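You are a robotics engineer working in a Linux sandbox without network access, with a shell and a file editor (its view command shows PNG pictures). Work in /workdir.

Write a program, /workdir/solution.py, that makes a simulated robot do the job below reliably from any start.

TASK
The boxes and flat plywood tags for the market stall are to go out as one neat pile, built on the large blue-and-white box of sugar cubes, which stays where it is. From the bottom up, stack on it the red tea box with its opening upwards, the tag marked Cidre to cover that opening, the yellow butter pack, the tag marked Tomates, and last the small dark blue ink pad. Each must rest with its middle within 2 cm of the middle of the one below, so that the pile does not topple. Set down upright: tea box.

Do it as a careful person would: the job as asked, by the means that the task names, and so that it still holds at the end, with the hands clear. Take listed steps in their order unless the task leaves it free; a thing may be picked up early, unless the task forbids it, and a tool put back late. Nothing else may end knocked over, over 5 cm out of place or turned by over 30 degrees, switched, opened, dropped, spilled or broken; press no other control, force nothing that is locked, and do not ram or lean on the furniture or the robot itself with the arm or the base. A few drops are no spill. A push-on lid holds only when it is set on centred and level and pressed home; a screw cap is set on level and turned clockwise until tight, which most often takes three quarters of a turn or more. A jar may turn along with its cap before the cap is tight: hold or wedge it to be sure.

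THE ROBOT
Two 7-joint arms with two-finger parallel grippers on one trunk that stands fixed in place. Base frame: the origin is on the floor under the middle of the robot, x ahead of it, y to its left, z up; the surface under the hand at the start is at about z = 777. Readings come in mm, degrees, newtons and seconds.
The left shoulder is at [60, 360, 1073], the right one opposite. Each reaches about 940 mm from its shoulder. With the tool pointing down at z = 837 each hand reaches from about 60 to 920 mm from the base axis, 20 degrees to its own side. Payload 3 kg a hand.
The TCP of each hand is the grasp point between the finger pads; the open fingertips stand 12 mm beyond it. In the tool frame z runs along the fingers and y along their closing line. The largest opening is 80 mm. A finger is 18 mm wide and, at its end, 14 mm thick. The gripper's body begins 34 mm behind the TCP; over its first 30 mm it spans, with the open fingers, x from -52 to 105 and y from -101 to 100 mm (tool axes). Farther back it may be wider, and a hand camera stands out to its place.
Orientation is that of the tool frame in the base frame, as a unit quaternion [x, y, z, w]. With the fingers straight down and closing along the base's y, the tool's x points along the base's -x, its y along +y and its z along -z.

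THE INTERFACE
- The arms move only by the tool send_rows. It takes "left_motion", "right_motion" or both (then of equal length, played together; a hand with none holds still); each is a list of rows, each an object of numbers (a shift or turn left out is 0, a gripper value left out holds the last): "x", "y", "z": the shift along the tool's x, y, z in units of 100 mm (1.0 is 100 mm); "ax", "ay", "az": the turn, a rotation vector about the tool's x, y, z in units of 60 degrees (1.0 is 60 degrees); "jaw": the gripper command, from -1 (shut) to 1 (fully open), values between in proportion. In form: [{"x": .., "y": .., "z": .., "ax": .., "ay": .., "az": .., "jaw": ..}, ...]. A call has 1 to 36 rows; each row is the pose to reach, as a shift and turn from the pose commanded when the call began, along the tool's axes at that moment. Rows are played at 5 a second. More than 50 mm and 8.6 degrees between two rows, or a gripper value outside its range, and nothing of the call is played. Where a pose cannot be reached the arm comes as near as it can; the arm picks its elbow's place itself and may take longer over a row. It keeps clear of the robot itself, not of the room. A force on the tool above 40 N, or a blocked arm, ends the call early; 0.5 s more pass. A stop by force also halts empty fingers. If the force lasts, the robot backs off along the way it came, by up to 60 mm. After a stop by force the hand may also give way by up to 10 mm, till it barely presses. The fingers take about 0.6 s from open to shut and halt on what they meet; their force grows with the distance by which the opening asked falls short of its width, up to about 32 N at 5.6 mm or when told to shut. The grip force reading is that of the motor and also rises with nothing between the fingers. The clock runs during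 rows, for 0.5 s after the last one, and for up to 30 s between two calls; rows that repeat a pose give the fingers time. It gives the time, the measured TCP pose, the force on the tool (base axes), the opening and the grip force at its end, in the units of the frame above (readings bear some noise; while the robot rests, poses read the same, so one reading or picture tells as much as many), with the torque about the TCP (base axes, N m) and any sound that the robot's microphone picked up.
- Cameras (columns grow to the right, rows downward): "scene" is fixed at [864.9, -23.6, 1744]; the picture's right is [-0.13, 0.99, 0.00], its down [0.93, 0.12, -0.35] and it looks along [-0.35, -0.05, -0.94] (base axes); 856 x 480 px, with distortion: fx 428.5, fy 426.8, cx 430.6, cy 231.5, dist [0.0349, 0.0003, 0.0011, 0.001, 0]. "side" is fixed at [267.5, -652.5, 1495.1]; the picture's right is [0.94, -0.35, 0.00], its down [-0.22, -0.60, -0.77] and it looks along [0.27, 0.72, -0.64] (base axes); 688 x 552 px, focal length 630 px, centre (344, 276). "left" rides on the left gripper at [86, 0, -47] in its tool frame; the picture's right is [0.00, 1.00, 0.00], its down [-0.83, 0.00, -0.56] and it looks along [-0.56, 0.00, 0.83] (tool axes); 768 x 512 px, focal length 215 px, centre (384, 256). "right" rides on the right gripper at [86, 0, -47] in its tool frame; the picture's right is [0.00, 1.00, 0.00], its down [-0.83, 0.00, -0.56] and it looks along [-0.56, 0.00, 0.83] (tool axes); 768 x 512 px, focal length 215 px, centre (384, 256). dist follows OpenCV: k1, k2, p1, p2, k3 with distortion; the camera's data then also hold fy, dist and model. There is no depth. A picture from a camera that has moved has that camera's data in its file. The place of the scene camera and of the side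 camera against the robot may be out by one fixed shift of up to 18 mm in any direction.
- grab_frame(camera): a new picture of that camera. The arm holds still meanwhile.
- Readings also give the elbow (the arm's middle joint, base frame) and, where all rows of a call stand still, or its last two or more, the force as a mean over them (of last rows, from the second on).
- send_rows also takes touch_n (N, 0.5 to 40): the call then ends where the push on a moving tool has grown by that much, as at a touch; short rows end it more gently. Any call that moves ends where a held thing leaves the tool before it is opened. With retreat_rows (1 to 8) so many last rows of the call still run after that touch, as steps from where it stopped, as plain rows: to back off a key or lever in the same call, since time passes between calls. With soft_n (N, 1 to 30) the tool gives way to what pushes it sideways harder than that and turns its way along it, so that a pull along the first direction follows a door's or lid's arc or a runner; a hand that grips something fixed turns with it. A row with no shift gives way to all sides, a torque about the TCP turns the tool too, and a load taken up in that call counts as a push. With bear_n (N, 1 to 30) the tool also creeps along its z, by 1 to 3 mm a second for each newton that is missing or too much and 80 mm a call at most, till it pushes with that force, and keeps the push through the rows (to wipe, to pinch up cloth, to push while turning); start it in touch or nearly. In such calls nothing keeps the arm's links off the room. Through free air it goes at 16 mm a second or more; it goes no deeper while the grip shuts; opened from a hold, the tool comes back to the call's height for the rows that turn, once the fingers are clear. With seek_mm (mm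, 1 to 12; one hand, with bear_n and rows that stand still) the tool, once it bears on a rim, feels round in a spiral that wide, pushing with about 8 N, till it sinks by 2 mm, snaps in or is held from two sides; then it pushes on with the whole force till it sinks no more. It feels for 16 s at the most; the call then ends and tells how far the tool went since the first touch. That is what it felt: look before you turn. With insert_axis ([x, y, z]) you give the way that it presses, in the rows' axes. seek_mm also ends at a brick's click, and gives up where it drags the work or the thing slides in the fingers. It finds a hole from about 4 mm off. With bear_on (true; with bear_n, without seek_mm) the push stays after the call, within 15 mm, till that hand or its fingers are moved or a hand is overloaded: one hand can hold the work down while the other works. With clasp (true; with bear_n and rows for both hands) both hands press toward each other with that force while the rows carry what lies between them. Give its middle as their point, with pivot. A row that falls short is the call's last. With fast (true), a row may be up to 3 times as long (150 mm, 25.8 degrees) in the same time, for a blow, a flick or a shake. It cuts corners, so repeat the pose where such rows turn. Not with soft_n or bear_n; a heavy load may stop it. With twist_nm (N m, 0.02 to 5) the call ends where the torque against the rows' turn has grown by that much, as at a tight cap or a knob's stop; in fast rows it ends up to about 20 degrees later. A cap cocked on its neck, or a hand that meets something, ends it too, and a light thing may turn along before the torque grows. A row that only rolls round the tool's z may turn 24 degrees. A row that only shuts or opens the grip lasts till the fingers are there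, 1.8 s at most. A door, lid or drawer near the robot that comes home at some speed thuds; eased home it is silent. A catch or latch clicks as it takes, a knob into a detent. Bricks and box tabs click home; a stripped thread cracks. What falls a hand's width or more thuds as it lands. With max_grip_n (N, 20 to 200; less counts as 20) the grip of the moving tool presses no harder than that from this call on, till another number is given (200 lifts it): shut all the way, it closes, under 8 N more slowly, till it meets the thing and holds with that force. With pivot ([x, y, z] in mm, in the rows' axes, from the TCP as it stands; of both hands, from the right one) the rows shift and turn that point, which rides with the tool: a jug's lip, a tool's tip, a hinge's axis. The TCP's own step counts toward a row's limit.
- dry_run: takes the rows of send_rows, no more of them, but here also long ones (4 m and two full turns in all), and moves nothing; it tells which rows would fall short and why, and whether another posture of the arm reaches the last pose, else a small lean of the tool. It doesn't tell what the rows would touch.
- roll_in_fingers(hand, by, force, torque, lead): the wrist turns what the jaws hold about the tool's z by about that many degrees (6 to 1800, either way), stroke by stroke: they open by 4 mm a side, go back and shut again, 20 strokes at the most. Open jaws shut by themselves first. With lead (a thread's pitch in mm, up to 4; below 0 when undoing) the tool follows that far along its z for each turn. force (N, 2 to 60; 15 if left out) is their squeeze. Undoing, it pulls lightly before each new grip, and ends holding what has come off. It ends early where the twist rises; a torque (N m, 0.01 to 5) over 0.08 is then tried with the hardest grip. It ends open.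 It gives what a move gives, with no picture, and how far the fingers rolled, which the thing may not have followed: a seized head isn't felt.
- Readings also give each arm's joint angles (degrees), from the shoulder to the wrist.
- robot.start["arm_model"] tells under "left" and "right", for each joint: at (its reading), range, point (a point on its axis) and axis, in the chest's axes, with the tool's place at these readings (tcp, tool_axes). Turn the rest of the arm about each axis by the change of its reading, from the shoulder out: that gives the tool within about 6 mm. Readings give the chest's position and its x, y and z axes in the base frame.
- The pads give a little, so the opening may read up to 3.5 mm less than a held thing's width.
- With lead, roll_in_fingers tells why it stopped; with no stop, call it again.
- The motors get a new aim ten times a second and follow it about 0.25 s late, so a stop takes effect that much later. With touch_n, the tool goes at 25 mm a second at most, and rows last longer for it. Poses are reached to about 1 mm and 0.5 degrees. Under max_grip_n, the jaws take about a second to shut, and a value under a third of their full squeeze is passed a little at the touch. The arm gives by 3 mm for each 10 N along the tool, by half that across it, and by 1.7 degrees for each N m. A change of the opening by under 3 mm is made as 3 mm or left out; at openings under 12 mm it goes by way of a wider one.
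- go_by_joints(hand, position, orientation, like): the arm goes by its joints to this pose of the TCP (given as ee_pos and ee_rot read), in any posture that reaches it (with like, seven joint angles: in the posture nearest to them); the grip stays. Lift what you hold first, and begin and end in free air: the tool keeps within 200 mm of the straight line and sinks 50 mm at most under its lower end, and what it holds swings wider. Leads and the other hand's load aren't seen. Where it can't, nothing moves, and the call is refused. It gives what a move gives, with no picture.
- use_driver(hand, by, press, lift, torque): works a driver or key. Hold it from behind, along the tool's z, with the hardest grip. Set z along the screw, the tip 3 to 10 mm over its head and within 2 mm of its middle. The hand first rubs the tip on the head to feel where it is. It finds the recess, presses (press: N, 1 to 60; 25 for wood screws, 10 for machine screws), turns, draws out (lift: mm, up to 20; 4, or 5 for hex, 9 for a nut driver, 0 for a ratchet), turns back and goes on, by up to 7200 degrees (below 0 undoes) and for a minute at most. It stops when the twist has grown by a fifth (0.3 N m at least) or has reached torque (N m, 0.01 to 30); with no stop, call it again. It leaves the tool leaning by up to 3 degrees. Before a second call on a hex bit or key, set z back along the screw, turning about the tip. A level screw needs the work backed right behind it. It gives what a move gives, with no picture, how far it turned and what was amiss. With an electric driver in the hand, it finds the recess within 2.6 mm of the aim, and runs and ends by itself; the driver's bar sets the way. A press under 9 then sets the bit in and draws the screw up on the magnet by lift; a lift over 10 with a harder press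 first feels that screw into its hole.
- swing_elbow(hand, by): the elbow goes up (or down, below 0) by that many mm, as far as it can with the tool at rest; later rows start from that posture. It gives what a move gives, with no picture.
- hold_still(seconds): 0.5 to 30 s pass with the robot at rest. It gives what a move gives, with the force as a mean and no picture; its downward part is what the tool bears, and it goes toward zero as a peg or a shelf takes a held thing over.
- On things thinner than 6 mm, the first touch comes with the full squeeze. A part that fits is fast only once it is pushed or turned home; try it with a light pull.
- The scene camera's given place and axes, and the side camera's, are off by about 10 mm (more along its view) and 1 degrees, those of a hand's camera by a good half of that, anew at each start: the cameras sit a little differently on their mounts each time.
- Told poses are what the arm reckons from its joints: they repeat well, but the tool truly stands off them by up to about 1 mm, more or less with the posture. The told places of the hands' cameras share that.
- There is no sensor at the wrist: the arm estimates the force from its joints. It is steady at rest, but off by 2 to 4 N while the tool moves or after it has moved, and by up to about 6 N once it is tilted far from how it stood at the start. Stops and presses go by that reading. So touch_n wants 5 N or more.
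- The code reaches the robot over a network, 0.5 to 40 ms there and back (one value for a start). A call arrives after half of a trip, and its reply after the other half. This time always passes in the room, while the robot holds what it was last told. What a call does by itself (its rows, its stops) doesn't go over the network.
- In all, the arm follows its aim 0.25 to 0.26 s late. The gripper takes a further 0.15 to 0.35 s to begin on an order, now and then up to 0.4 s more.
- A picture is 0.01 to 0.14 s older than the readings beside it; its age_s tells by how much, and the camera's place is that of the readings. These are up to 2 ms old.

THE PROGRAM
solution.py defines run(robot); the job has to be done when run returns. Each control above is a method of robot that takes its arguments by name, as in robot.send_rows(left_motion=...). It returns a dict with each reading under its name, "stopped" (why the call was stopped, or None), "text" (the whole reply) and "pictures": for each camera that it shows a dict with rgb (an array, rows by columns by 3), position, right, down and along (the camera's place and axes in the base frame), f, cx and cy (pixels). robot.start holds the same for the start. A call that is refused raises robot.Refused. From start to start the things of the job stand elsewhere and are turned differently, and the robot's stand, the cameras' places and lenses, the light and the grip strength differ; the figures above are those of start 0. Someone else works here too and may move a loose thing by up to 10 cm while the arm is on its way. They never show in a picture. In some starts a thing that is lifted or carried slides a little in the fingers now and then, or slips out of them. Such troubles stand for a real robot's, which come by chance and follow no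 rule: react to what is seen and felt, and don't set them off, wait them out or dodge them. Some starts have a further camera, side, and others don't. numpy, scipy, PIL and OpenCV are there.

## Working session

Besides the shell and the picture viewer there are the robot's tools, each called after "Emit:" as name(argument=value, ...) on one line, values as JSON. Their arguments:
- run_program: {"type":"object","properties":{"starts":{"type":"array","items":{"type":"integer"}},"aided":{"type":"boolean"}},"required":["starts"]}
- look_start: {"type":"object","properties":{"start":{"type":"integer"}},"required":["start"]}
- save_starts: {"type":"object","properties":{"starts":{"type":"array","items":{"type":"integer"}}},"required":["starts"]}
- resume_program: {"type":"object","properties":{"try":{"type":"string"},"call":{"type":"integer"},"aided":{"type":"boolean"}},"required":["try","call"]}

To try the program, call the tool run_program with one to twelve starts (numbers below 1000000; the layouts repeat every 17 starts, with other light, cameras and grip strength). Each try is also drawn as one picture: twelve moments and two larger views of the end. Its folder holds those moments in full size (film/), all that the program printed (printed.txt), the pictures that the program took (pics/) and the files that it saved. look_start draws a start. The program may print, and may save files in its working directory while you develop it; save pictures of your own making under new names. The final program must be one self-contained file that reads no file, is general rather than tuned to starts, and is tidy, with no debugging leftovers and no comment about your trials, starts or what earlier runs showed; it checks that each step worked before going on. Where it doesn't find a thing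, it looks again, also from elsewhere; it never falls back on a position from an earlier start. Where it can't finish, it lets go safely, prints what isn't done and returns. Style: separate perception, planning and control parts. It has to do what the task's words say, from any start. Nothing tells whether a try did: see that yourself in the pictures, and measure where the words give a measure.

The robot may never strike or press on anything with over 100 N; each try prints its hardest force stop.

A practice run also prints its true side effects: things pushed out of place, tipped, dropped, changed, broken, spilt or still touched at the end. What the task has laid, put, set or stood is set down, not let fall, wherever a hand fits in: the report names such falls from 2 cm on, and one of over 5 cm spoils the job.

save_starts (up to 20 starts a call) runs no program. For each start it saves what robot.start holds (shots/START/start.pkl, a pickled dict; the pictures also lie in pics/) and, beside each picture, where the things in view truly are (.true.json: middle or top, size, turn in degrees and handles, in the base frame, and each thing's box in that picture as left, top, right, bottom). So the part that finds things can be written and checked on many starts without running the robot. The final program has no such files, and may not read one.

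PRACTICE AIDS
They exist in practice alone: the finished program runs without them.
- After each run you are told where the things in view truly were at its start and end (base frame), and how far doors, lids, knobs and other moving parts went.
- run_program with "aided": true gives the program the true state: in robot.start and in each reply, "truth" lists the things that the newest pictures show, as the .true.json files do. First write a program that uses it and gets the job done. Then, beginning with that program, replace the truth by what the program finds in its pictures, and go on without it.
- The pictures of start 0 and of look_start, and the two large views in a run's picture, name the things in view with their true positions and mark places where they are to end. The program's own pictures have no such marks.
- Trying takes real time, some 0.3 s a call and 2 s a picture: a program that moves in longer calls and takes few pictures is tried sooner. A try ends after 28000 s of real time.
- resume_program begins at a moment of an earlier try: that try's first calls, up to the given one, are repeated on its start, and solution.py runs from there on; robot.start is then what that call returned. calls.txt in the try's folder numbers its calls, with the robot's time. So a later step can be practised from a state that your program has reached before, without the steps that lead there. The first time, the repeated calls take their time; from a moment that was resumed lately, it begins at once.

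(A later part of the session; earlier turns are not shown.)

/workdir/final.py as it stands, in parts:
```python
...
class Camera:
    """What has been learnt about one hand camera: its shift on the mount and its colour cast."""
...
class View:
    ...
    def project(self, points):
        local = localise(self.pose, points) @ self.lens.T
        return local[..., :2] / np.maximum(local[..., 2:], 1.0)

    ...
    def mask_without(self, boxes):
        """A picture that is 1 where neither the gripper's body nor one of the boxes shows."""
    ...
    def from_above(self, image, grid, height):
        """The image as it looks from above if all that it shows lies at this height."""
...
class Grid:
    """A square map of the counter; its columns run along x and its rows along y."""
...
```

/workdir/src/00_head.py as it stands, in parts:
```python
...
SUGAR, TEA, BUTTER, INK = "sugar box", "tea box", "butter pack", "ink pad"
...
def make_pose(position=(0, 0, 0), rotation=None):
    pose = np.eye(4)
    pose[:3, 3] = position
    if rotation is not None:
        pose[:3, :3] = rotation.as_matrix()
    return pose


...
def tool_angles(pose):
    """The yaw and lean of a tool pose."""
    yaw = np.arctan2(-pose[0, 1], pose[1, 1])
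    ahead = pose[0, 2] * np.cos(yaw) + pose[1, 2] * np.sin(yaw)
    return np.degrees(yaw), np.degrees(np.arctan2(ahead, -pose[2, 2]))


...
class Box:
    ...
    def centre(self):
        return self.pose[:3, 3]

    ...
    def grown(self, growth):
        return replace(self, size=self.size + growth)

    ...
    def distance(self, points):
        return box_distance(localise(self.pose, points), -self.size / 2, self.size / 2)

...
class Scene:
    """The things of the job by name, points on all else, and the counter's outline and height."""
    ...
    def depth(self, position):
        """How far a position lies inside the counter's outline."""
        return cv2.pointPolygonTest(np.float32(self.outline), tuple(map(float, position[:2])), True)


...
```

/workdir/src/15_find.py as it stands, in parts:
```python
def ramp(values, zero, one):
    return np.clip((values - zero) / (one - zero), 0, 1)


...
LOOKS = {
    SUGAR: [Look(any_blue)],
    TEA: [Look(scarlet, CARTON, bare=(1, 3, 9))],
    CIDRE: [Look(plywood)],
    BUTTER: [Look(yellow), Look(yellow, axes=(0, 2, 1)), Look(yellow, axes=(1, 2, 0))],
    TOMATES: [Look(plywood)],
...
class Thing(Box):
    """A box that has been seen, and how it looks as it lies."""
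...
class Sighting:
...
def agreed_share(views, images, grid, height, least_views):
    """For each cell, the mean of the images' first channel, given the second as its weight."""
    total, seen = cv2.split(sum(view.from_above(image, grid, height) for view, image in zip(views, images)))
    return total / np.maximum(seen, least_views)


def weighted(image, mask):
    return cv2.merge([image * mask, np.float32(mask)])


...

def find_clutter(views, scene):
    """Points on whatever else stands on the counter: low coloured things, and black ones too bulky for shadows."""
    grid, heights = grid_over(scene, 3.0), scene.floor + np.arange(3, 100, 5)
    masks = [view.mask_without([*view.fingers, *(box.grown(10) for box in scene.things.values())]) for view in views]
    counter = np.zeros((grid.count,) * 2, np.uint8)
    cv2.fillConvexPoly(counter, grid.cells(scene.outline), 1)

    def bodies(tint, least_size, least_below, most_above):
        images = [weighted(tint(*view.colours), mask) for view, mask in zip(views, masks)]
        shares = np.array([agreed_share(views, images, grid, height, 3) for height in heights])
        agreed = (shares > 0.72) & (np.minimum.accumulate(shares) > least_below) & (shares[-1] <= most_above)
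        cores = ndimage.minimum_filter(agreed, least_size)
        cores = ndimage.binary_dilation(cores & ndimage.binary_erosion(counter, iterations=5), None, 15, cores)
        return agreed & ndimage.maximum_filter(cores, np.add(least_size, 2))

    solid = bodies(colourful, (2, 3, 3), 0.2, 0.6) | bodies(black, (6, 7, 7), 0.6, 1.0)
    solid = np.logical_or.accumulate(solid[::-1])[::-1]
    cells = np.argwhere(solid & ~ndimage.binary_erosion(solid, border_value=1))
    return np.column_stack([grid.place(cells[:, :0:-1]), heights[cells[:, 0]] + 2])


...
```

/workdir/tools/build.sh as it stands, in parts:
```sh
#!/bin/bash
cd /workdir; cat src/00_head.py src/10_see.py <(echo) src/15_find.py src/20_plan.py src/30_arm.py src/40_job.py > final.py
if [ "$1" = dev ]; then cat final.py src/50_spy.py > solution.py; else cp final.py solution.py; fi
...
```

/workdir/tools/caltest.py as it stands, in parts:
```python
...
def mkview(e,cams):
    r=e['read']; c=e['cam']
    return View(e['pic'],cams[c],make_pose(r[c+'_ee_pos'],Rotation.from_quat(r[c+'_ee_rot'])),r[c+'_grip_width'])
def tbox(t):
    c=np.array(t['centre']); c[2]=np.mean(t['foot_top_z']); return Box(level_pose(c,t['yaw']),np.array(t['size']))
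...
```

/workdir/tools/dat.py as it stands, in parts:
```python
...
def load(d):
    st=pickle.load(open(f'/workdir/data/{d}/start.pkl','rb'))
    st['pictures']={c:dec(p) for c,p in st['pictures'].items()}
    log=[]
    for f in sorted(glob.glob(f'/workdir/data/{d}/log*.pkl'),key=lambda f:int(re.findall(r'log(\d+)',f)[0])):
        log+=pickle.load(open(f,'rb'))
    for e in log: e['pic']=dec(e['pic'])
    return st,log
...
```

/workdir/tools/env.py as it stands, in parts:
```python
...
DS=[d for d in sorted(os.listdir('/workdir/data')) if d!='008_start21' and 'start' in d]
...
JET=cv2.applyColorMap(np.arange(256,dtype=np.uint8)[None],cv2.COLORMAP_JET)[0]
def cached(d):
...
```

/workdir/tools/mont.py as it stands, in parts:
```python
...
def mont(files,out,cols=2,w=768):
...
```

```bash
cd /workdir && cat > /tmp/a.py <<'E'
exec(open('/workdir/tools/env.py').read())
st,log=load('012_start55')
print(st['arm_model']['left']['range'],st['arm_model']['right']['range'])
for e in log:
    r=e['read']
    if e['cam']=='left': print(e['n'],e['note'][:40],r['left_ee_pos'],np.round(tool_angles(make_pose(r['left_ee_pos'],Rotation.from_quat(r['left_ee_rot'])))),r['left_joint angles'])
E
python3 /tmp/a.py | head -32; grep dry runs/012_start55/printed.txt | sed 's/[0-9.]* mm and [0-9.]* deg//; s/row [0-9, ]*//g' | sort | uniq -c; cat runs/012_start*/printed.txt | grep dry |  sed 's/[0-9.]* mm and [0-9.]* deg//; s/row [0-9, ]*//g' | sort | uniq -c; grep -n "NO PLAN" -A14 runs/012_start55/printed.txt | cut -c1-150
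```

```text
[[-164.0, 164.0], [-99.0, 99.0], [-164.0, 164.0], [6.0, 174.0], [-164.0, 164.0], [-33.0, 179.0], [-209.0, 119.0]] [[-164.0, 164.0], [-99.0, 99.0], [-164.0, 164.0], [6.0, 174.0], [-164.0, 164.0], [-33.0, 179.0], [-209.0, 119.0]]
4 None:look_around/survey/run/run [471.1, 443.8, 1066.9] [12. -0.] [-11.0, -21.7, -0.5, 142.1, -0.3, 59.9, 0.5]
7 None:look_around/survey/run/run [488.4, 509.2, 1006.7] [-54.   0.] [-5.3, -11.5, -13.8, 141.4, -3.4, 49.9, -70.4]
10 None:look_around/survey/run/run [550.2, 460.3, 976.6] [ 12. -22.] [-4.3, 11.0, -7.6, 116.3, 1.4, 75.0, -1.0]
13 None:look_around/survey/run/run [512.8, 391.7, 1006.9] [77.  0.] [-2.4, -11.3, -1.5, 141.6, -0.5, 49.6, 73.3]
16 None:look_around/survey/run/run [500.6, 450.6, 966.8] [12. 14.] [1.0, -12.5, -13.6, 154.4, -6.5, 23.8, 4.6]
36 None:look_around/survey/run/run [354.2, 659.4, 1077.0] [46. -0.] [-18.7, -24.6, -24.9, 140.8, -10.9, 62.5, 9.1]
39 None:look_around/survey/run/run [332.6, 722.1, 1016.7] [-20.   0.] [-7.4, -17.0, -44.7, 140.4, -14.8, 52.8, -61.4]
42 None:look_around/survey/run/run [411.3, 715.9, 986.4] [ 45. -22.] [-8.5, 12.9, -38.9, 115.6, 7.3, 76.7, -5.9]
45 None:look_around/survey/run/run [418.5, 638.8, 1016.7] [111.   0.] [-7.9, -13.9, -29.4, 140.6, -8.8, 51.8, 79.4]
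48 None:look_around/survey/run/run [375.7, 680.1, 976.2] [45. 14.] [-4.4, -18.0, -44.0, 153.1, -25.4, 28.1, 17.9]
68 tea box:reach_for/attempt/run/run [599.0, 1026.4, 916.5] [ 5. 32.] [-43.1, 65.6, -25.7, 47.8, 57.0, 57.3, -72.9]
71 tea box:reach_for/attempt/run/run [594.0, 1024.9, 851.3] [ 5. 32.] [-43.8, 69.9, -23.0, 48.7, 58.5, 52.0, -76.1]
75 tea box:watch_load/carry/attempt/run [594.6, 1024.6, 893.9] [ 5. 32.] [-43.0, 65.3, -23.7, 51.3, 56.9, 54.0, -74.8]
77 tea box:watch_load/carry/attempt/run [547.3, 876.4, 889.1] [ 5. 32.] [-28.8, 36.7, -22.5, 101.5, 66.7, 36.3, -92.9]
83 tea box:attempt/run/run/run [547.6, 876.4, 915.0] [ 5. 32.] [-28.3, 33.9, -23.1, 102.3, 63.5, 37.2, -90.1]
86 tea box:reach_for/attempt/run/run [578.8, 880.8, 905.2] [ 6. -0.] [-19.7, 50.1, -36.2, 77.0, 30.5, 62.7, -53.9]
89 tea box:reach_for/attempt/run/run [578.7, 880.8, 840.4] [7. 0.] [-20.1, 55.7, -35.0, 77.2, 34.1, 57.5, -54.7]
93 tea box:watch_load/carry/attempt/run [579.3, 880.3, 883.4] [7. 0.] [-19.4, 51.8, -36.2, 77.6, 32.1, 60.7, -53.7]
95 tea box:watch_load/carry/attempt/run [573.6, 598.9, 930.6] [-74.  -0.] [2.2, 15.4, -27.6, 122.9, 9.9, 43.8, -106.0]
101 tea box:attempt/run/run/run [573.4, 598.9, 956.6] [-74.  -0.] [1.8, 12.6, -27.4, 121.9, 7.6, 47.2, -104.4]
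120 tea box:look_around/look_again/run/run [470.7, 444.9, 1076.9] [12.  0.] [4.7, -23.5, -15.3, 141.4, -6.8, 61.3, 5.9]
123 tea box:look_around/look_again/run/run [488.5, 509.4, 1016.4] [-53.   0.] [14.7, -14.5, -33.4, 140.7, -9.8, 51.8, -65.0]
126 tea box:look_around/look_again/run/run [549.5, 460.9, 987.1] [ 12. -22.] [13.7, 11.2, -26.7, 115.8, 4.9, 76.3, -3.7]
129 tea box:look_around/look_again/run/run [512.9, 392.2, 1017.7] [77. -0.] [14.3, -12.9, -18.1, 140.9, -4.8, 51.2, 76.6]
132 tea box:look_around/look_again/run/run [500.4, 450.9, 977.0] [12. 14.] [18.6, -15.8, -32.6, 153.7, -17.3, 26.4, 12.3]
135 tag Cidre:reach_for/attempt/run/run [349.7, 479.9, 865.4] [ 5. -6.] [13.7, -14.3, -41.0, 167.3, -22.3, 31.2, -1.2]
140 tag Cidre:reach_for/attempt/run/run [351.2, 478.6, 799.6] [ 4. -6.] [19.6, 6.0, -37.7, 166.6, 9.3, 14.5, -23.1]
143 tag Cidre:watch_load/carry/attempt/run [351.3, 478.4, 827.9] [ 4. -6.] [20.7, -3.4, -45.1, 167.4, -12.3, 21.0, -8.3]
145 tag Cidre:watch_load/carry/attempt/run [571.6, 607.8, 952.5] [106.  -6.] [15.7, 17.3, -44.6, 120.1, 23.5, 51.0, 62.9]
151 tag Cidre:attempt/run/run/run [573.2, 605.7, 994.0] [106.  -6.] [17.0, 12.8, -46.0, 118.2, 18.5, 55.5, 66.9]
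154 butter pack:reach_for/attempt/run/run [474.3, 386.5, 868.2] [4. 0.] [28.2, 1.3, -31.6, 153.6, 1.4, 25.3, -0.1]
     32   dry left hand would fall short: (: joint 2, 7 at its end (1 is at the shoulder); short by rees; another posture of the arm reaches the last pose)
     32   dry left hand would fall short: (: joint 2, 7 at its end (1 is at the shoulder); short by rees; another posture of the arm reaches the last pose)
92:NO PLAN
93-   #119 t=128.8 l n=11 [470.7, 444.9, 1076.9] F=[0.1, 0.2, 1.0] w=79.6 g=0.1  
94-   #122 t=131.2 l n=9 [488.5, 509.4, 1016.4] F=[-0.8, -0.8, 1.5] w=79.6 g=0.0  
95-   #125 t=133.7 l n=9 [549.5, 460.9, 987.1] F=[-0.7, -0.1, -0.8] w=79.6 g=0.1  
96-   #128 t=136.1 l n=9 [512.9, 392.2, 1017.7] F=[-0.6, 0.9, 0.5] w=79.6 g=0.1  
97-   #131 t=138.7 l n=9 [500.4, 450.9, 977.0] F=[-0.4, -1.4, 2.0] w=79.6 g=0.0  
98-  TRACK #132 butter pack 5 sup 0.84 ov 0.73 merit 1.35 gap 0.3 0.2 at [473. 387. 806.] yaw -175 tilt 0 err [-0.7  0.6 -0.4] -0.5 ttilt 0
99-  TRACK #132 ink pad 5 sup 0.82 ov 0.85 merit 1.41 gap 0.7 0.1 at [345. 383. 793.] yaw 5 tilt 0 err [0.2 1.1 0.4] -0.4 ttilt 0
100-  TRACK #132 tag Cidre 5 sup 0.98 ov 0.64 merit 1.43 gap 0.4 0.1 at [342. 480. 788.] yaw -176 tilt 0 err [-1.7  0.7  0.6] -0.6 ttilt 0
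101-PLAN #133 tag Cidre STACK left cost 1.9 grip [-8. -0. 12.] [ 4. -6.] [106.  -6.] by [232. 119. 130.] 80 0.1s
102-   #134 t=140.9 l n=6 [349.7, 479.9, 865.4] F=[-0.3, -0.2, 0.9] w=79.6 g=0.0  
103-  TRACK #135 tag Cidre 1 sup 1.00 ov 0.65 merit 1.46 gap 0.9 0.2 at [343. 479. 788.] yaw -176 tilt 0 err [-1.4 -0.1  0.6] -0.7 ttilt 0
104-   #136 t=141.7 l n=1 [350.5, 479.2, 850.1] F=[-0.2, -0.1, 2.0] w=79.6 g=0.2  
105-   #137 t=144.0 l n=9 [351.0, 478.8, 805.8] F=[1.1, 0.1, 0.8] w=79.6 g=0.0  
106-   #138 t=146.0 l n=9 [351.3, 478.9, 799.1] F=[0.0, -0.3, 1.0] w=79.4 g=0.1 stopped in row 7 (left hand): the force on the tool changed by as much
--
192:NO PLAN
193-   #225 t=223.5 l n=11 [471.4, 444.8, 1076.3] F=[1.0, 0.8, 0.0] w=80.0 g=0.0  
194-   #228 t=225.9 l n=9 [488.3, 509.3, 1017.3] F=[0.6, -0.8, 1.1] w=80.0 g=0.1  
195-   #231 t=228.4 l n=9 [549.8, 459.6, 1019.6] F=[0.2, 0.1, -1.8] w=80.0 g=0.1  
196-   #234 t=230.8 l n=9 [513.3, 392.4, 1017.0] F=[1.6, 0.8, 1.9] w=80.0 g=0.0  
197-   #237 t=233.2 l n=9 [501.6, 450.3, 976.2] F=[1.1, -0.5, 0.3] w=80.0 g=0.1  
198-  TRACK #238 ink pad 5 sup 0.80 ov 0.85 merit 1.40 gap 0.3 0.0 at [345. 383. 793.] yaw 5 tilt 0 err [0.3 1.2 0.4] -0.4 ttilt 0
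199-PLAN #239 ink pad STACK left cost 1.3 grip [ 7.  0. 11.] [  5. -16.] [106. -16.] by [229. 213. 174.] 73 0.1s
200-   #240 t=235.3 l n=6 [353.0, 382.8, 868.5] F=[-0.2, 1.0, 0.8] w=74.0 g=0.0  
201-  TRACK #241 ink pad 1 sup 0.70 ov 0.84 merit 1.28 gap 0.8 0.7 at [345. 382. 793.] yaw 4 tilt 0 err [0.4 0.4 0.4] -1.1 ttilt 0
202-   #242 t=236.2 l n=1 [352.8, 383.6, 855.1] F=[0.2, -0.7, 0.3] w=74.0 g=0.0  
203-   #243 t=239.0 l n=11 [352.5, 383.4, 804.8] F=[-0.1, 0.6, 0.7] w=74.0 g=0.1  
204-  CONFIRM ink pad sup 0.87 ov 0.79 merit 1.43 gap 0.6 0.4 at [345. 382. 793.] yaw 4 tilt 0 err [ 0.4 -0.1  0.4] -0.6 ttilt 0
205-   #245 t=240.8 l n=2 [352.4, 383.4, 804.8] F=[-0.2, 0.4, 0.6] w=59.6 g=19.1  
206-   #246 t=241.9 l n=3 [352.6, 383.5, 837.5] F=[0.9, -1.4, -1.8] w=59.6 g=18.9  
```

```bash
cd /workdir && cat tools/plantest.py tools/cluttest.py; grep -v '^   #' runs/012_start57/printed.txt | grep -B2 Setback | cut -c1-200;  grep -v '^   #' runs/012_start54/printed.txt | grep -B2 Setback | cut -c1-200; grep -v '^   #' runs/012_start24/printed.txt | grep -B2 Setback | cut -c1-200; grep -h "PLAN.*tea\|tea box held" runs/012_start*/printed.txt | sed 's/ sup.*ttilt/ ttilt/' | cut -c1-90 | paste - - - | cut -c1-200
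```

```text
import sys,json,glob,pickle,time
exec(open('src/00_head.py').read()+open('src/20_plan.py').read()+open('src/30_arm.py').read())
def tbox(t):
    c=np.array(t['centre']); c[2]=np.mean(t['foot_top_z']); return Box(level_pose(c,t['yaw']),np.array(t['size']))
def true_scene(s):
    d=pickle.load(open(f'shots/{s}/start.pkl','rb'))
    class R: start=d
    reaches=[Arm(R,k).reach for k in SIDES]
    A={}
    for f in sorted(glob.glob(f'shots/{s}/pics/*.true.json'),key=lambda f:-sum('tag' in t['name'] for t in json.load(open(f))['things'])):
        for t in json.load(open(f))['things']:
            if 'size' in t: A[(t['name'],tuple(t['centre']))]=t
    things={}; cl=[]; tags=iter(TAGS)
    for t in A.values():
        n=next(tags) if 'tag' in t['name'] else t['name']
        if n in PILE: things[n]=tbox(t)
        elif any(k in n for k in('peg','stamp','ashtray')):
            b=tbox(t)
            if 'peg' in n: b=Box(b.pose,b.size+[0,16,0])
            cl.append(b)
    g=np.array([b.centre[:2]+40*np.array([np.cos(a),np.sin(a)]) for b in [*things.values(),*cl] for a in np.arange(0,6.3,.5)])
    return Scene(things,np.vstack([b.points for b in cl]),cv2.convexHull(np.float32(g))[:,0],things[SUGAR].bottom),reaches
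def sim(scene,reaches,verbose=True):
    names=list(PILE[1:]); n=0; out=[]; worst=0
    while names and n<12:
        n+=1; t=time.time()
        m=next(plan_clearing(scene,names,reaches),None)
        if m:
            b=scene.things[m.name]; out.append(f"[{'push' if m.pushing else 'move'} {m.name} {(m.goal[:2,3]-b.centre[:2]).round()} c{m.cost:.1f} {time.time()-t:.0f}s]")
        else:
            name=names.pop(0); goals=stacking_goals(scene,name,reaches); ms=plan_transfers(scene,name,goals,reaches)
            if not ms: out.append('NOPLAN '+name); worst=99; scene=scene.with_thing(name,scene.things[name].at(goals[0][0])); continue
            m=ms[0]; b=scene.things[name]; worst=max(worst,m.cost if name!=TEA else 0)
            out.append(f"{name.split()[name in TAGS][:3]}:{m.side[0]} c{m.cost:.1f} g{localise(b.pose,m.start[:3,3])[0]:.0f} l{tool_angles(m.start)[1]:.0f} r{wrap(b.at(m.goal).yaw-scene.things[BELOW[name]].yaw,180):.0f}"+(f" {time.time()-t:.0f}s" if time.time()-t>2 else ''))
        scene=scene.with_thing(m.name,scene.things[m.name].at(m.goal))
    return ' | '.join(out),worst
if __name__=='__main__':
    for s in (map(int,sys.argv[1:]) if sys.argv[1:] else range(17)): print(s,sim(*true_scene(s))[0])
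exec(open('/workdir/tools/env.py').read())
ims=[]
for d in DS[1:]:
    V,sc,O=cached(d); t0=time.time()
    sc=replace(sc,clutter=find_clutter(V,sc)); out=[]
    D=np.array([b.distance(sc.clutter) for b in O.values()])
    for (k,b),dd in zip(O.items(),D): out.append('%s %.0f'%(k[0].split()[-1][:3],sc.clutter[dd<3,2].max(initial=sc.floor)-sc.floor))
    ph=sc.clutter[D.min(0)>12]
    print(d[4:],'%.1fs'%(time.time()-t0),len(sc.clutter),' | '.join(out),'phantom',len(ph),'h %.0f'%(ph[:,2].max(initial=sc.floor)-sc.floor))
    ims.append(plot_scene(sc,V,O.values()))
cv2.imwrite('viz/m.png',np.vstack([np.hstack(ims[i:i+4]) for i in range(0,16,4)]))
  TRACK #141 ink pad 1 sup 0.91 ov 0.64 merit 1.35 gap 1.0 0.1 at [563. -85. 777.] yaw 138 tilt 0 err [-0.4 -0.  -1.3] -0.3 ttilt 0
  CONFIRM ink pad sup 0.50 ov 0.00 merit 0.50 gap 1.0 0.1 at [564. -85. 777.] yaw 138 tilt 0 err [ 0.7  0.  -1.3] -0.5 ttilt 0
Setback with the ink pad: the ink pad does not show where it should be
--
  TRACK #171 ink pad held sup 0.37 ov 0.05 merit 0.40 gap 1.7 0.6 at [787. -91. 978.] yaw 170 tilt 1 err [-1.7 -0.7 -2. ] -0.2 ttilt 0
  CONFIRM tag Tomates sup 0.67 ov 0.24 merit 0.84 gap 2.6 0.8 at [791. -93. 942.] yaw 171 tilt 0 err [ 1.7 -2.  -5.7] 1.0 ttilt 0
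Setback with the ink pad: the tag Tomates does not show where it should be
  TRACK #36 ink pad 1 sup 0.95 ov 0.87 merit 1.56 gap 0.4 0.2 at [ 382. -297.  777.] yaw 133 tilt 0 err [-0.5  0.8 -1.3] 0.0 ttilt 0
  TRACK #43 ink pad 1 sup 0.94 ov 0.91 merit 1.58 gap 16.6 0.0 at [ 434. -358.  777.] yaw 133 tilt 0 err [ 0.6  0.3 -1.3] 0.2 ttilt 0
Setback with the ink pad: the ink pad does not show where it should be
  TRACK #36 ink pad 1 sup 0.79 ov 0.75 merit 1.31 gap 0.8 0.1 at [ 576. -132.  775.] yaw 140 tilt 0 err [-0.7  0.1 -0.7] -0.4 ttilt 0
  CONFIRM ink pad sup 0.54 ov 0.15 merit 0.65 gap 4.1 0.0 at [ 579. -134.  775.] yaw 140 tilt 0 err [ 3.3  0.1 -0.7] -0.4 ttilt 0
Setback with the ink pad: the ink pad does not show where it should be
--
  CONFIRM butter pack sup 0.86 ov 0.82 merit 1.44 gap 0.2 0.3 at [ 701. -254.  788.] yaw 140 tilt 0 err [ 1.3  0.1 -1.3] -0.4 ttilt 0
  TRACK #128 butter pack held sup 0.86 ov 0.84 merit 1.45 gap 2.1 0.9 at [ 702. -255.  828.] yaw 140 tilt 1 err [ 2.5 -0.2 -2.6] -0.4 ttilt 0
Setback with the butter pack: stopped in row 5 (right hand): the held thing left the tool; the commanded pose is now the measured one
--
  CONFIRM tag Tomates sup 0.99 ov 0.71 merit 1.49 gap 0.4 0.0 at [551. 211. 770.] yaw 140 tilt 0 err [-0.6 -0.3 -0.5] -0.5 ttilt 0
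  TRACK #179 tag Tomates held sup 0.94 ov 0.68 merit 1.42 gap 0.1 0.1 at [551. 211. 798.] yaw 140 tilt 0 err [-0.8  0.5 -1.1] -0.3 ttilt 0
Setback with the tag Tomates: stopped in row 6 (right hand): the held thing left the tool; the commanded pose is now the measured one
PLAN #76 tea box STACK left cost 4.0 grip [22.  0. 17.] [-40.  16.] [-34.  16.] by [-161. 	  TRACK #86 tea box held ttilt 0	  TRACK #89 tea box held ttilt 0
PLAN #34 tea box STACK left cost 4.1 grip [33.  0. 17.] [-48.  16.] [-50.  16.] by [-153. 	PLAN #61 tea box STACK left cost 3.8 grip [22. -0. 17.] [-49.  16.] [-50.  16.] by [-153. 	  TRACK #69 tea bo
  TRACK #71 tea box held ttilt 0	PLAN #44 tea box STACK left cost 7.5 grip [11.  0. 17.] [-4. 16.] [-98.  16.] by [-437.  -	PLAN #65 tea box STACK left cost 7.5 grip [11. -0. 16.] [-5.  8.] [-98.   8.
PLAN #86 tea box STACK left cost 7.6 grip [11.  0. 16.] [-5. -8.] [82. -8.] by [-436.  -79	PLAN #107 tea box STACK left cost 7.7 grip [22.  0. 17.] [-5. 16.] [-98.  16.] by [-435.  	  TRACK #116 tea b
  TRACK #118 tea box held ttilt 1	PLAN #33 tea box STACK right cost 1.5 grip [ 0.  0. 15.] [-43.   0.] [-55.   0.] by [ -53.	  TRACK #42 tea box held ttilt 0
  TRACK #44 tea box held ttilt 0	PLAN #61 tea box STACK right cost 1.9 grip [ 0.  0. 17.] [-47.   8.] [68.  8.] by [-302.  	  TRACK #70 tea box held ttilt 0
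  TRACK #72 tea box held ttilt 1	PLAN #66 tea box REMOVE left cost 4.6 grip [-33.  -0.  26.] [ 5. 32.] [ 5. 32.] by [ -50. 	  TRACK #75 tea box held ttilt 27 BIGERR
  TRACK #77 tea box held ttilt 24 BIGERR	PLAN #84 tea box STACK left cost 4.2 grip [ 0.  0. 15.] [6. 0.] [-74.   0.] by [  -6. -281	  TRACK #93 tea box held ttilt 0
  TRACK #95 tea box held ttilt 0	PLAN #47 tea box REMOVE left cost 4.4 grip [33.  0. 26.] [-47.  32.] [-47.  32.] by [-175.	  TRACK #56 tea box held ttilt 27 BIGERR
  TRACK #58 tea box held ttilt 24 BIGERR	PLAN #66 tea box STACK right cost 0.9 grip [ 0.  0. 15.] [-46.   0.] [-15.   0.] by [ -2. 	  TRACK #75 tea box held ttilt 0
  TRACK #77 tea box held ttilt 0	PLAN #64 tea box STACK left cost 13.1 grip [22.  0. 17.] [-42.  16.] [-10.  16.] by [  49.	  TRACK #73 tea box held ttilt 0
  TRACK #75 tea box held ttilt 0	PLAN #33 tea box STACK right cost 2.5 grip [11.  0. 24.] [-45.   8.] [41.  8.] by [-216.  	  TRACK #42 tea box held ttilt 0
  TRACK #44 tea box held ttilt 0		
```

```bash
cd /workdir && grep -h "PLAN.*butter" runs/012_start*/printed.txt | cut -c1-100; cat >> tools/env.py <<'E'
def ctx(e):
    cams={k:Camera(*c) for k,c in e['cams'].items()}; s=e['scene']
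    return mkview(e,cams),Scene({n:Thing(p,z,LOOKS[n][i]) for n,(p,z,i) in s['things'].items()},np.empty((0,3)),s['outline'],s['floor'])
E
cat > /tmp/a.py <<'E'
exec(open('/workdir/tools/env.py').read())
st,log=load('012_start55')
ims=[lab(e) for e in log if e['n'] in(71,75,77)]
st,log=load('012_start52')
E=[e for e in log if 'reach_for' in e['note'] and 'tea' in e['note']][0]
v,sc=ctx(E); im=lab(E)
C=st['clutter']; C=C[np.linalg.norm(C[:,:2]-sc.things[TEA].centre[:2],axis=1)<120]
print(len(C),[(round(h-sc.floor),np.ptp(C[C[:,2]==h][:,:2],axis=0)) for h in np.unique(C[:,2])])
print([t for t in E['truth'] if 'stamp' in t['name']])
ims.append(im.copy())
for p in v.project(C): cv2.circle(im,tuple(np.int32(p)),1,(0,255,0),-1)
ims.append(im)
S=[e for e in log if 'survey' in e['note']]; cr=[]
for e in S:
    e['cams']=E['cams']; w,_=ctx(e); p=w.project(C.mean(0)); cr.append(cv2.resize(cv2.getRectSubPix(w.rgb[...,::-1].copy(),(64,64),tuple(map(float,p))),(192,170)))
cr+=[cr[0]*0]*2
ims.append(np.vstack([np.hstack(cr[i:i+4]) for i in(0,4,8)]))
mont(ims,'viz/a.png',3,560)
E
python3 /tmp/a.py
```

```text
PLAN #117 butter pack STACK right cost 0.7 grip [ 0.  0. 12.] [-40.   0.] [-35.   0.] by [ 14. 175. 
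PLAN #148 butter pack STACK right cost 0.8 grip [-8. -0. 12.] [-40.   0.] [-35.   0.] by [ 14. 174. 
PLAN #98 butter pack STACK right cost 0.3 grip [-8. -0. -2.] [-49.   0.] [-51.   0.] by [-39. 202. 1
PLAN #145 butter pack STACK left cost 1.2 grip [0. 0. 0.] [ -4. -16.] [ 83. -16.] by [-421.  127.  1
PLAN #164 butter pack STACK left cost 2.7 grip [-16.  -0.  13.] [-2. -8.] [83. -8.] by [-461.   76. 
PLAN #101 butter pack STACK right cost 0.1 grip [ 0.  0. -1.] [-40.   0.] [-56.   0.] by [193. 136. 
PLAN #100 butter pack STACK right cost 0.2 grip [ 0.  0. -2.] [-47.   0.] [68.  0.] by [-136.  216. 
PLAN #152 butter pack STACK left cost 0.3 grip [ 0.  0. -1.] [5. 0.] [106.   0.] by [101. 211. 133.]
PLAN #171 butter pack STACK left cost 0.3 grip [ 0.  0. -1.] [5. 0.] [106.   0.] by [ 26. 208. 133.]
PLAN #103 butter pack STACK right cost 0.1 grip [ 0.  0. -1.] [-44.   0.] [-14.   0.] by [229. 233. 
PLAN #45 butter pack REMOVE right cost 2.9 grip [24.  0.  5.] [-42.   8.] [-42.   8.] by [-25. -75. 
PLAN #102 butter pack STACK right cost 0.5 grip [ 8.  0. -0.] [-42.   8.] [-10.   8.] by [149. 141. 
PLAN #71 butter pack STACK right cost 0.2 grip [ 0.  0. -2.] [-45.   0.] [42.  0.] by [111. 227. 133
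379 [(5, array([48., 15.])), (10, array([48., 15.])), (15, array([48., 15.])), (20, array([48., 15.])), (25, array([48., 15.])), (30, array([48., 15.])), (35, array([48., 15.])), (40, array([42., 12.])), (45, array([33., 12.])), (50, array([27.,  9.])), (55, array([21.,  9.])), (60, array([15.,  9.])), (65, array([9., 6.])), (70, array([0., 3.]))]
[{'name': 'date stamp', 'centre': [770.0, 511.0, 807.0], 'size': [50.0, 28.0, 72.0], 'yaw': -5.0, 'tilt': 0, 'foot_top_z': [771.0, 843.0]}]
```

View /workdir/viz/a.png

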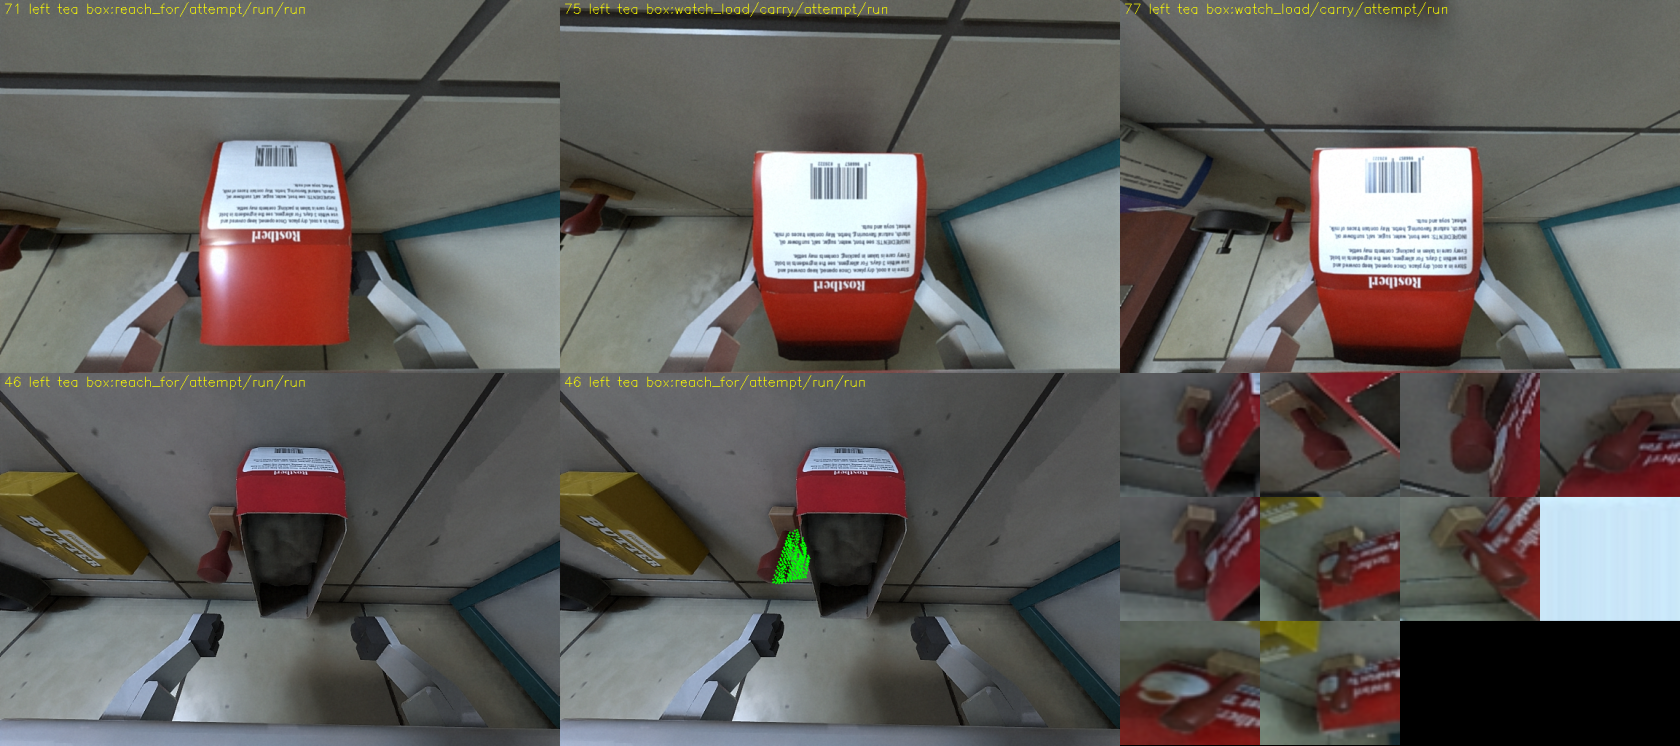

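```bash
cd /workdir && cat > /tmp/a.py <<'E'
exec(open('/workdir/tools/env.py').read())
st,log=load('012_start52')
E=[e for e in log if 'reach_for' in e['note']][0]
v,sc=ctx(E); V=[]
for e in log:
    if 'survey' in e['note']: e['cams']=E['cams']; V.append(ctx(e)[0])
print(st['clutter'][np.linalg.norm(st['clutter'][:,:2]-(770,511),axis=1)<60].mean(0))
grid=Grid(np.array([770,511.]),60,3.); hs=sc.floor+np.array([3,13,23,33,43,53,63,73,83,98,120,140])
masks=[w.mask_without([*w.fingers,*(b.grown(10) for b in sc.things.values())]) for w in V]
rows=[]
for tint in(colourful,black):
    images=[weighted(tint(*w.colours),m) for w,m in zip(V,masks)]
    rows.append(np.hstack([agreed_share(V,images,grid,h,3) for h in hs]))
rows.append(np.hstack([sum(w.from_above(np.float32(m),grid,h) for w,m in zip(V,masks))/10 for h in hs]))
cv2.imwrite('viz/a.png',cv2.resize(JET[np.uint8(np.vstack(rows)*255)],None,fx=3,fy=3,interpolation=0))
print(sc.depth(np.array([770,511.])))
E
python3 /tmp/a.py
```

```text
[794.77151127 514.16278463 800.99333668]
130.46795029888165
```

View /workdir/viz/a.png

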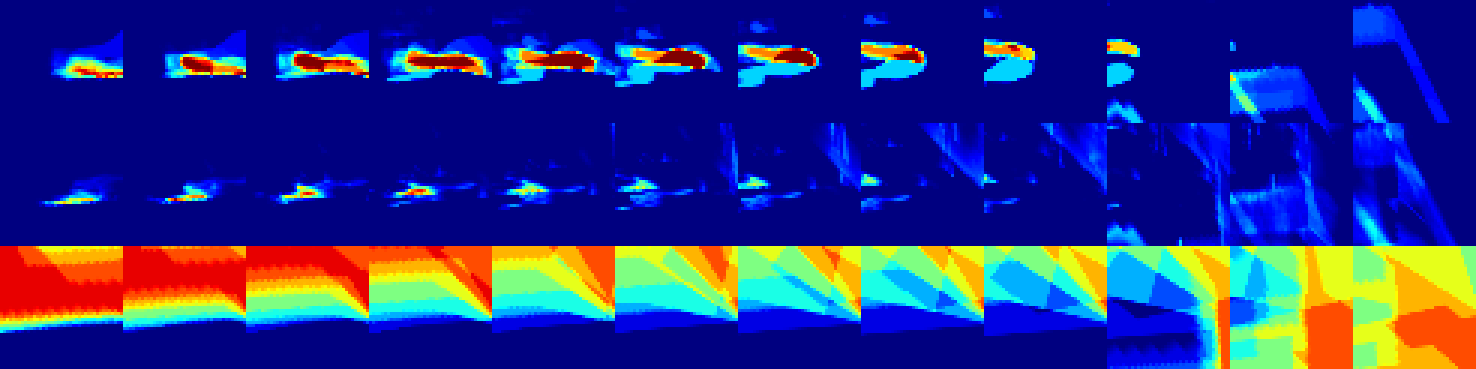

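```bash
cd /workdir && cat > tools/cluttest2.py <<'E'
exec(open('/workdir/tools/env.py').read())
src=open('src/15_find.py').read(); i=src.index('def find_clutter'); src=src[i:src.index('\ndef ',i+5)]
variants={}
for k,(a,b) in {'old':('',''),'z5':("np.minimum.accumulate(shares)","np.minimum.accumulate(ndimage.maximum_filter(shares,(5,1,1)))"),'z533':("np.minimum.accumulate(shares)","np.minimum.accumulate(ndimage.maximum_filter(shares,(5,3,3)))")}.items():
    g=dict(globals()); exec(src.replace(a,b),g); variants[k]=g['find_clutter']
def survey_of(d):
    try: return cached(d)
    except KeyError: pass
    st,log=load(d); E=[e for e in log if 'survey' not in e['note']][0]; sc=ctx(E)[1]; V=[]; O={}
    for e in log:
        if 'survey' in e['note'] and len(V)<10:
            e['cams']=E['cams']; V.append(ctx(e)[0])
            for t in e['truth']:
                if 'size' in t and any(k in t['name'] for k in('peg','stamp','ashtray')): O[(t['name'],)+tuple(np.round(np.array(t['centre'])/15))]=tbox(t)
    return V,sc,O
for d in DS[1:]:
    V,sc,O=survey_of(d); out=[]
    for k,f in variants.items():
        C=f(V,sc); D=np.array([b.distance(C) for b in O.values()]); s=[b for n,b in O.items() if 'stamp' in n[0]]
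        cov=-1
        if s:
            ring=np.array([[*s[0].centre[:2]+11*np.array([np.cos(a),np.sin(a)]),s[0].top-6] for a in np.arange(0,6.3,.5)]); cov=cKDTree(C).query(ring)[0].max()
        out.append('%s cov %3.0f ph %4d'%(k,cov,(D.min(0)>12).sum()))
    print(d[4:].ljust(8),' | '.join(out))
E
python3 tools/cluttest2.py
```

```text
start1   old cov  24 ph 3230 | z5 cov  24 ph 4781 | z533 cov  24 ph 4964
start16  old cov   7 ph 1016 | z5 cov   6 ph 3096 | z533 cov   6 ph 3655
start6   old cov   5 ph 1206 | z5 cov   6 ph 3136 | z533 cov   7 ph 3533
start20  old cov   5 ph  219 | z5 cov   5 ph  773 | z533 cov   8 ph  856
start22  old cov  15 ph 3318 | z5 cov   6 ph 5934 | z533 cov   5 ph 6478
start23  old cov   4 ph  671 | z5 cov   6 ph 2836 | z533 cov   7 ph 3401
start29  old cov   6 ph  691 | z5 cov   7 ph 1276 | z533 cov   7 ph 1386
start24  old cov   7 ph 1227 | z5 cov   7 ph 5209 | z533 cov   7 ph 5555
start25  old cov   8 ph  257 | z5 cov   8 ph 1486 | z533 cov   8 ph 1819
start26  old cov   6 ph  455 | z5 cov   6 ph 1065 | z533 cov   6 ph 1338
start27  old cov   5 ph  550 | z5 cov   8 ph 3179 | z533 cov   8 ph 3362
start28  old cov   5 ph  765 | z5 cov   7 ph 1018 | z533 cov   7 ph 1168
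start30  old cov   7 ph  799 | z5 cov   4 ph 1355 | z533 cov   6 ph 1400
start37  old cov   4 ph  308 | z5 cov   8 ph 1980 | z533 cov   8 ph 2153
start39  old cov   5 ph  771 | z5 cov   8 ph 3053 | z533 cov   8 ph 3400
start46  old cov   7 ph  745 | z5 cov   7 ph 1232 | z533 cov   7 ph 1315
start0   old cov   9 ph  452 | z5 cov   9 ph 3690 | z533 cov   9 ph 4043
start21  old cov   7 ph  322 | z5 cov   5 ph  501 | z533 cov   4 ph  584
start24  old cov   8 ph  701 | z5 cov   8 ph 5190 | z533 cov   8 ph 5558
start46  old cov   7 ph  633 | z5 cov   7 ph  892 | z533 cov   7 ph  941
start24  old cov   8 ph  635 | z5 cov   8 ph 4606 | z533 cov   8 ph 5009
start51  old cov   8 ph 1589 | z5 cov   8 ph 3606 | z533 cov   8 ph 3914
start52  old cov  17 ph  417 | z5 cov   9 ph  771 | z533 cov   9 ph  916
start53  old cov   7 ph 6343 | z5 cov   7 ph 9159 | z533 cov   7 ph 9642
start54  old cov   7 ph  541 | z5 cov   7 ph 1762 | z533 cov   7 ph 1989
start55  old cov   5 ph 1957 | z5 cov   5 ph 2646 | z533 cov   5 ph 2702
start56  old cov   4 ph 1337 | z5 cov   7 ph 2035 | z533 cov   9 ph 2139
start57  old cov   6 ph  193 | z5 cov   6 ph 2565 | z533 cov   6 ph 3062
start59  old cov   8 ph  654 | z5 cov   8 ph 1846 | z533 cov   8 ph 2137
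```

```bash
cd /workdir && python3 - <<'E'
s=open('tools/cluttest2.py').read()
i=s.index("for k,(a,b) in"); j=s.index("\n",i)
s=s[:i]+"""def vivid(red,blue,bright): return ramp(red,0.35,0.5)
for k,(a,b) in {'old':('',''),'viv':("solid = bodies(","solid = bodies(vivid,(3,3,3),-1,1.) | bodies("),'viv2':("solid = bodies(","solid = bodies(vivid,(2,3,3),-1,.8) | bodies(")}.items():"""+s[j:]
s=s.replace("for d in DS[1:]:","for d in DS[1:]:\n    if not d.endswith(('t1','t22','t52','t53','t24','t55','t16','t27')): continue")
open('tools/cluttest2.py','w').write(s)
E
python3 tools/cluttest2.py
```

```text
start1   old cov  24 ph 3230 | viv cov  24 ph 4426 | viv2 cov  24 ph 4931
start16  old cov   7 ph 1016 | viv cov   5 ph 5382 | viv2 cov   5 ph 5743
start22  old cov  15 ph 3318 | viv cov   5 ph 3318 | viv2 cov   5 ph 3523
start24  old cov   7 ph 1227 | viv cov   7 ph 6613 | viv2 cov   7 ph 6475
start27  old cov   5 ph  550 | viv cov   7 ph  550 | viv2 cov   7 ph  552
start24  old cov   8 ph  701 | viv cov   8 ph 5628 | viv2 cov   8 ph 7177
start24  old cov   8 ph  635 | viv cov   8 ph 5235 | viv2 cov   8 ph 7416
start52  old cov  17 ph  417 | viv cov   9 ph 1679 | viv2 cov   9 ph  854
start53  old cov   7 ph 6343 | viv cov   7 ph 8044 | viv2 cov   7 ph 8441
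start55  old cov   5 ph 1957 | viv cov   5 ph 1956 | viv2 cov   5 ph 2128
```

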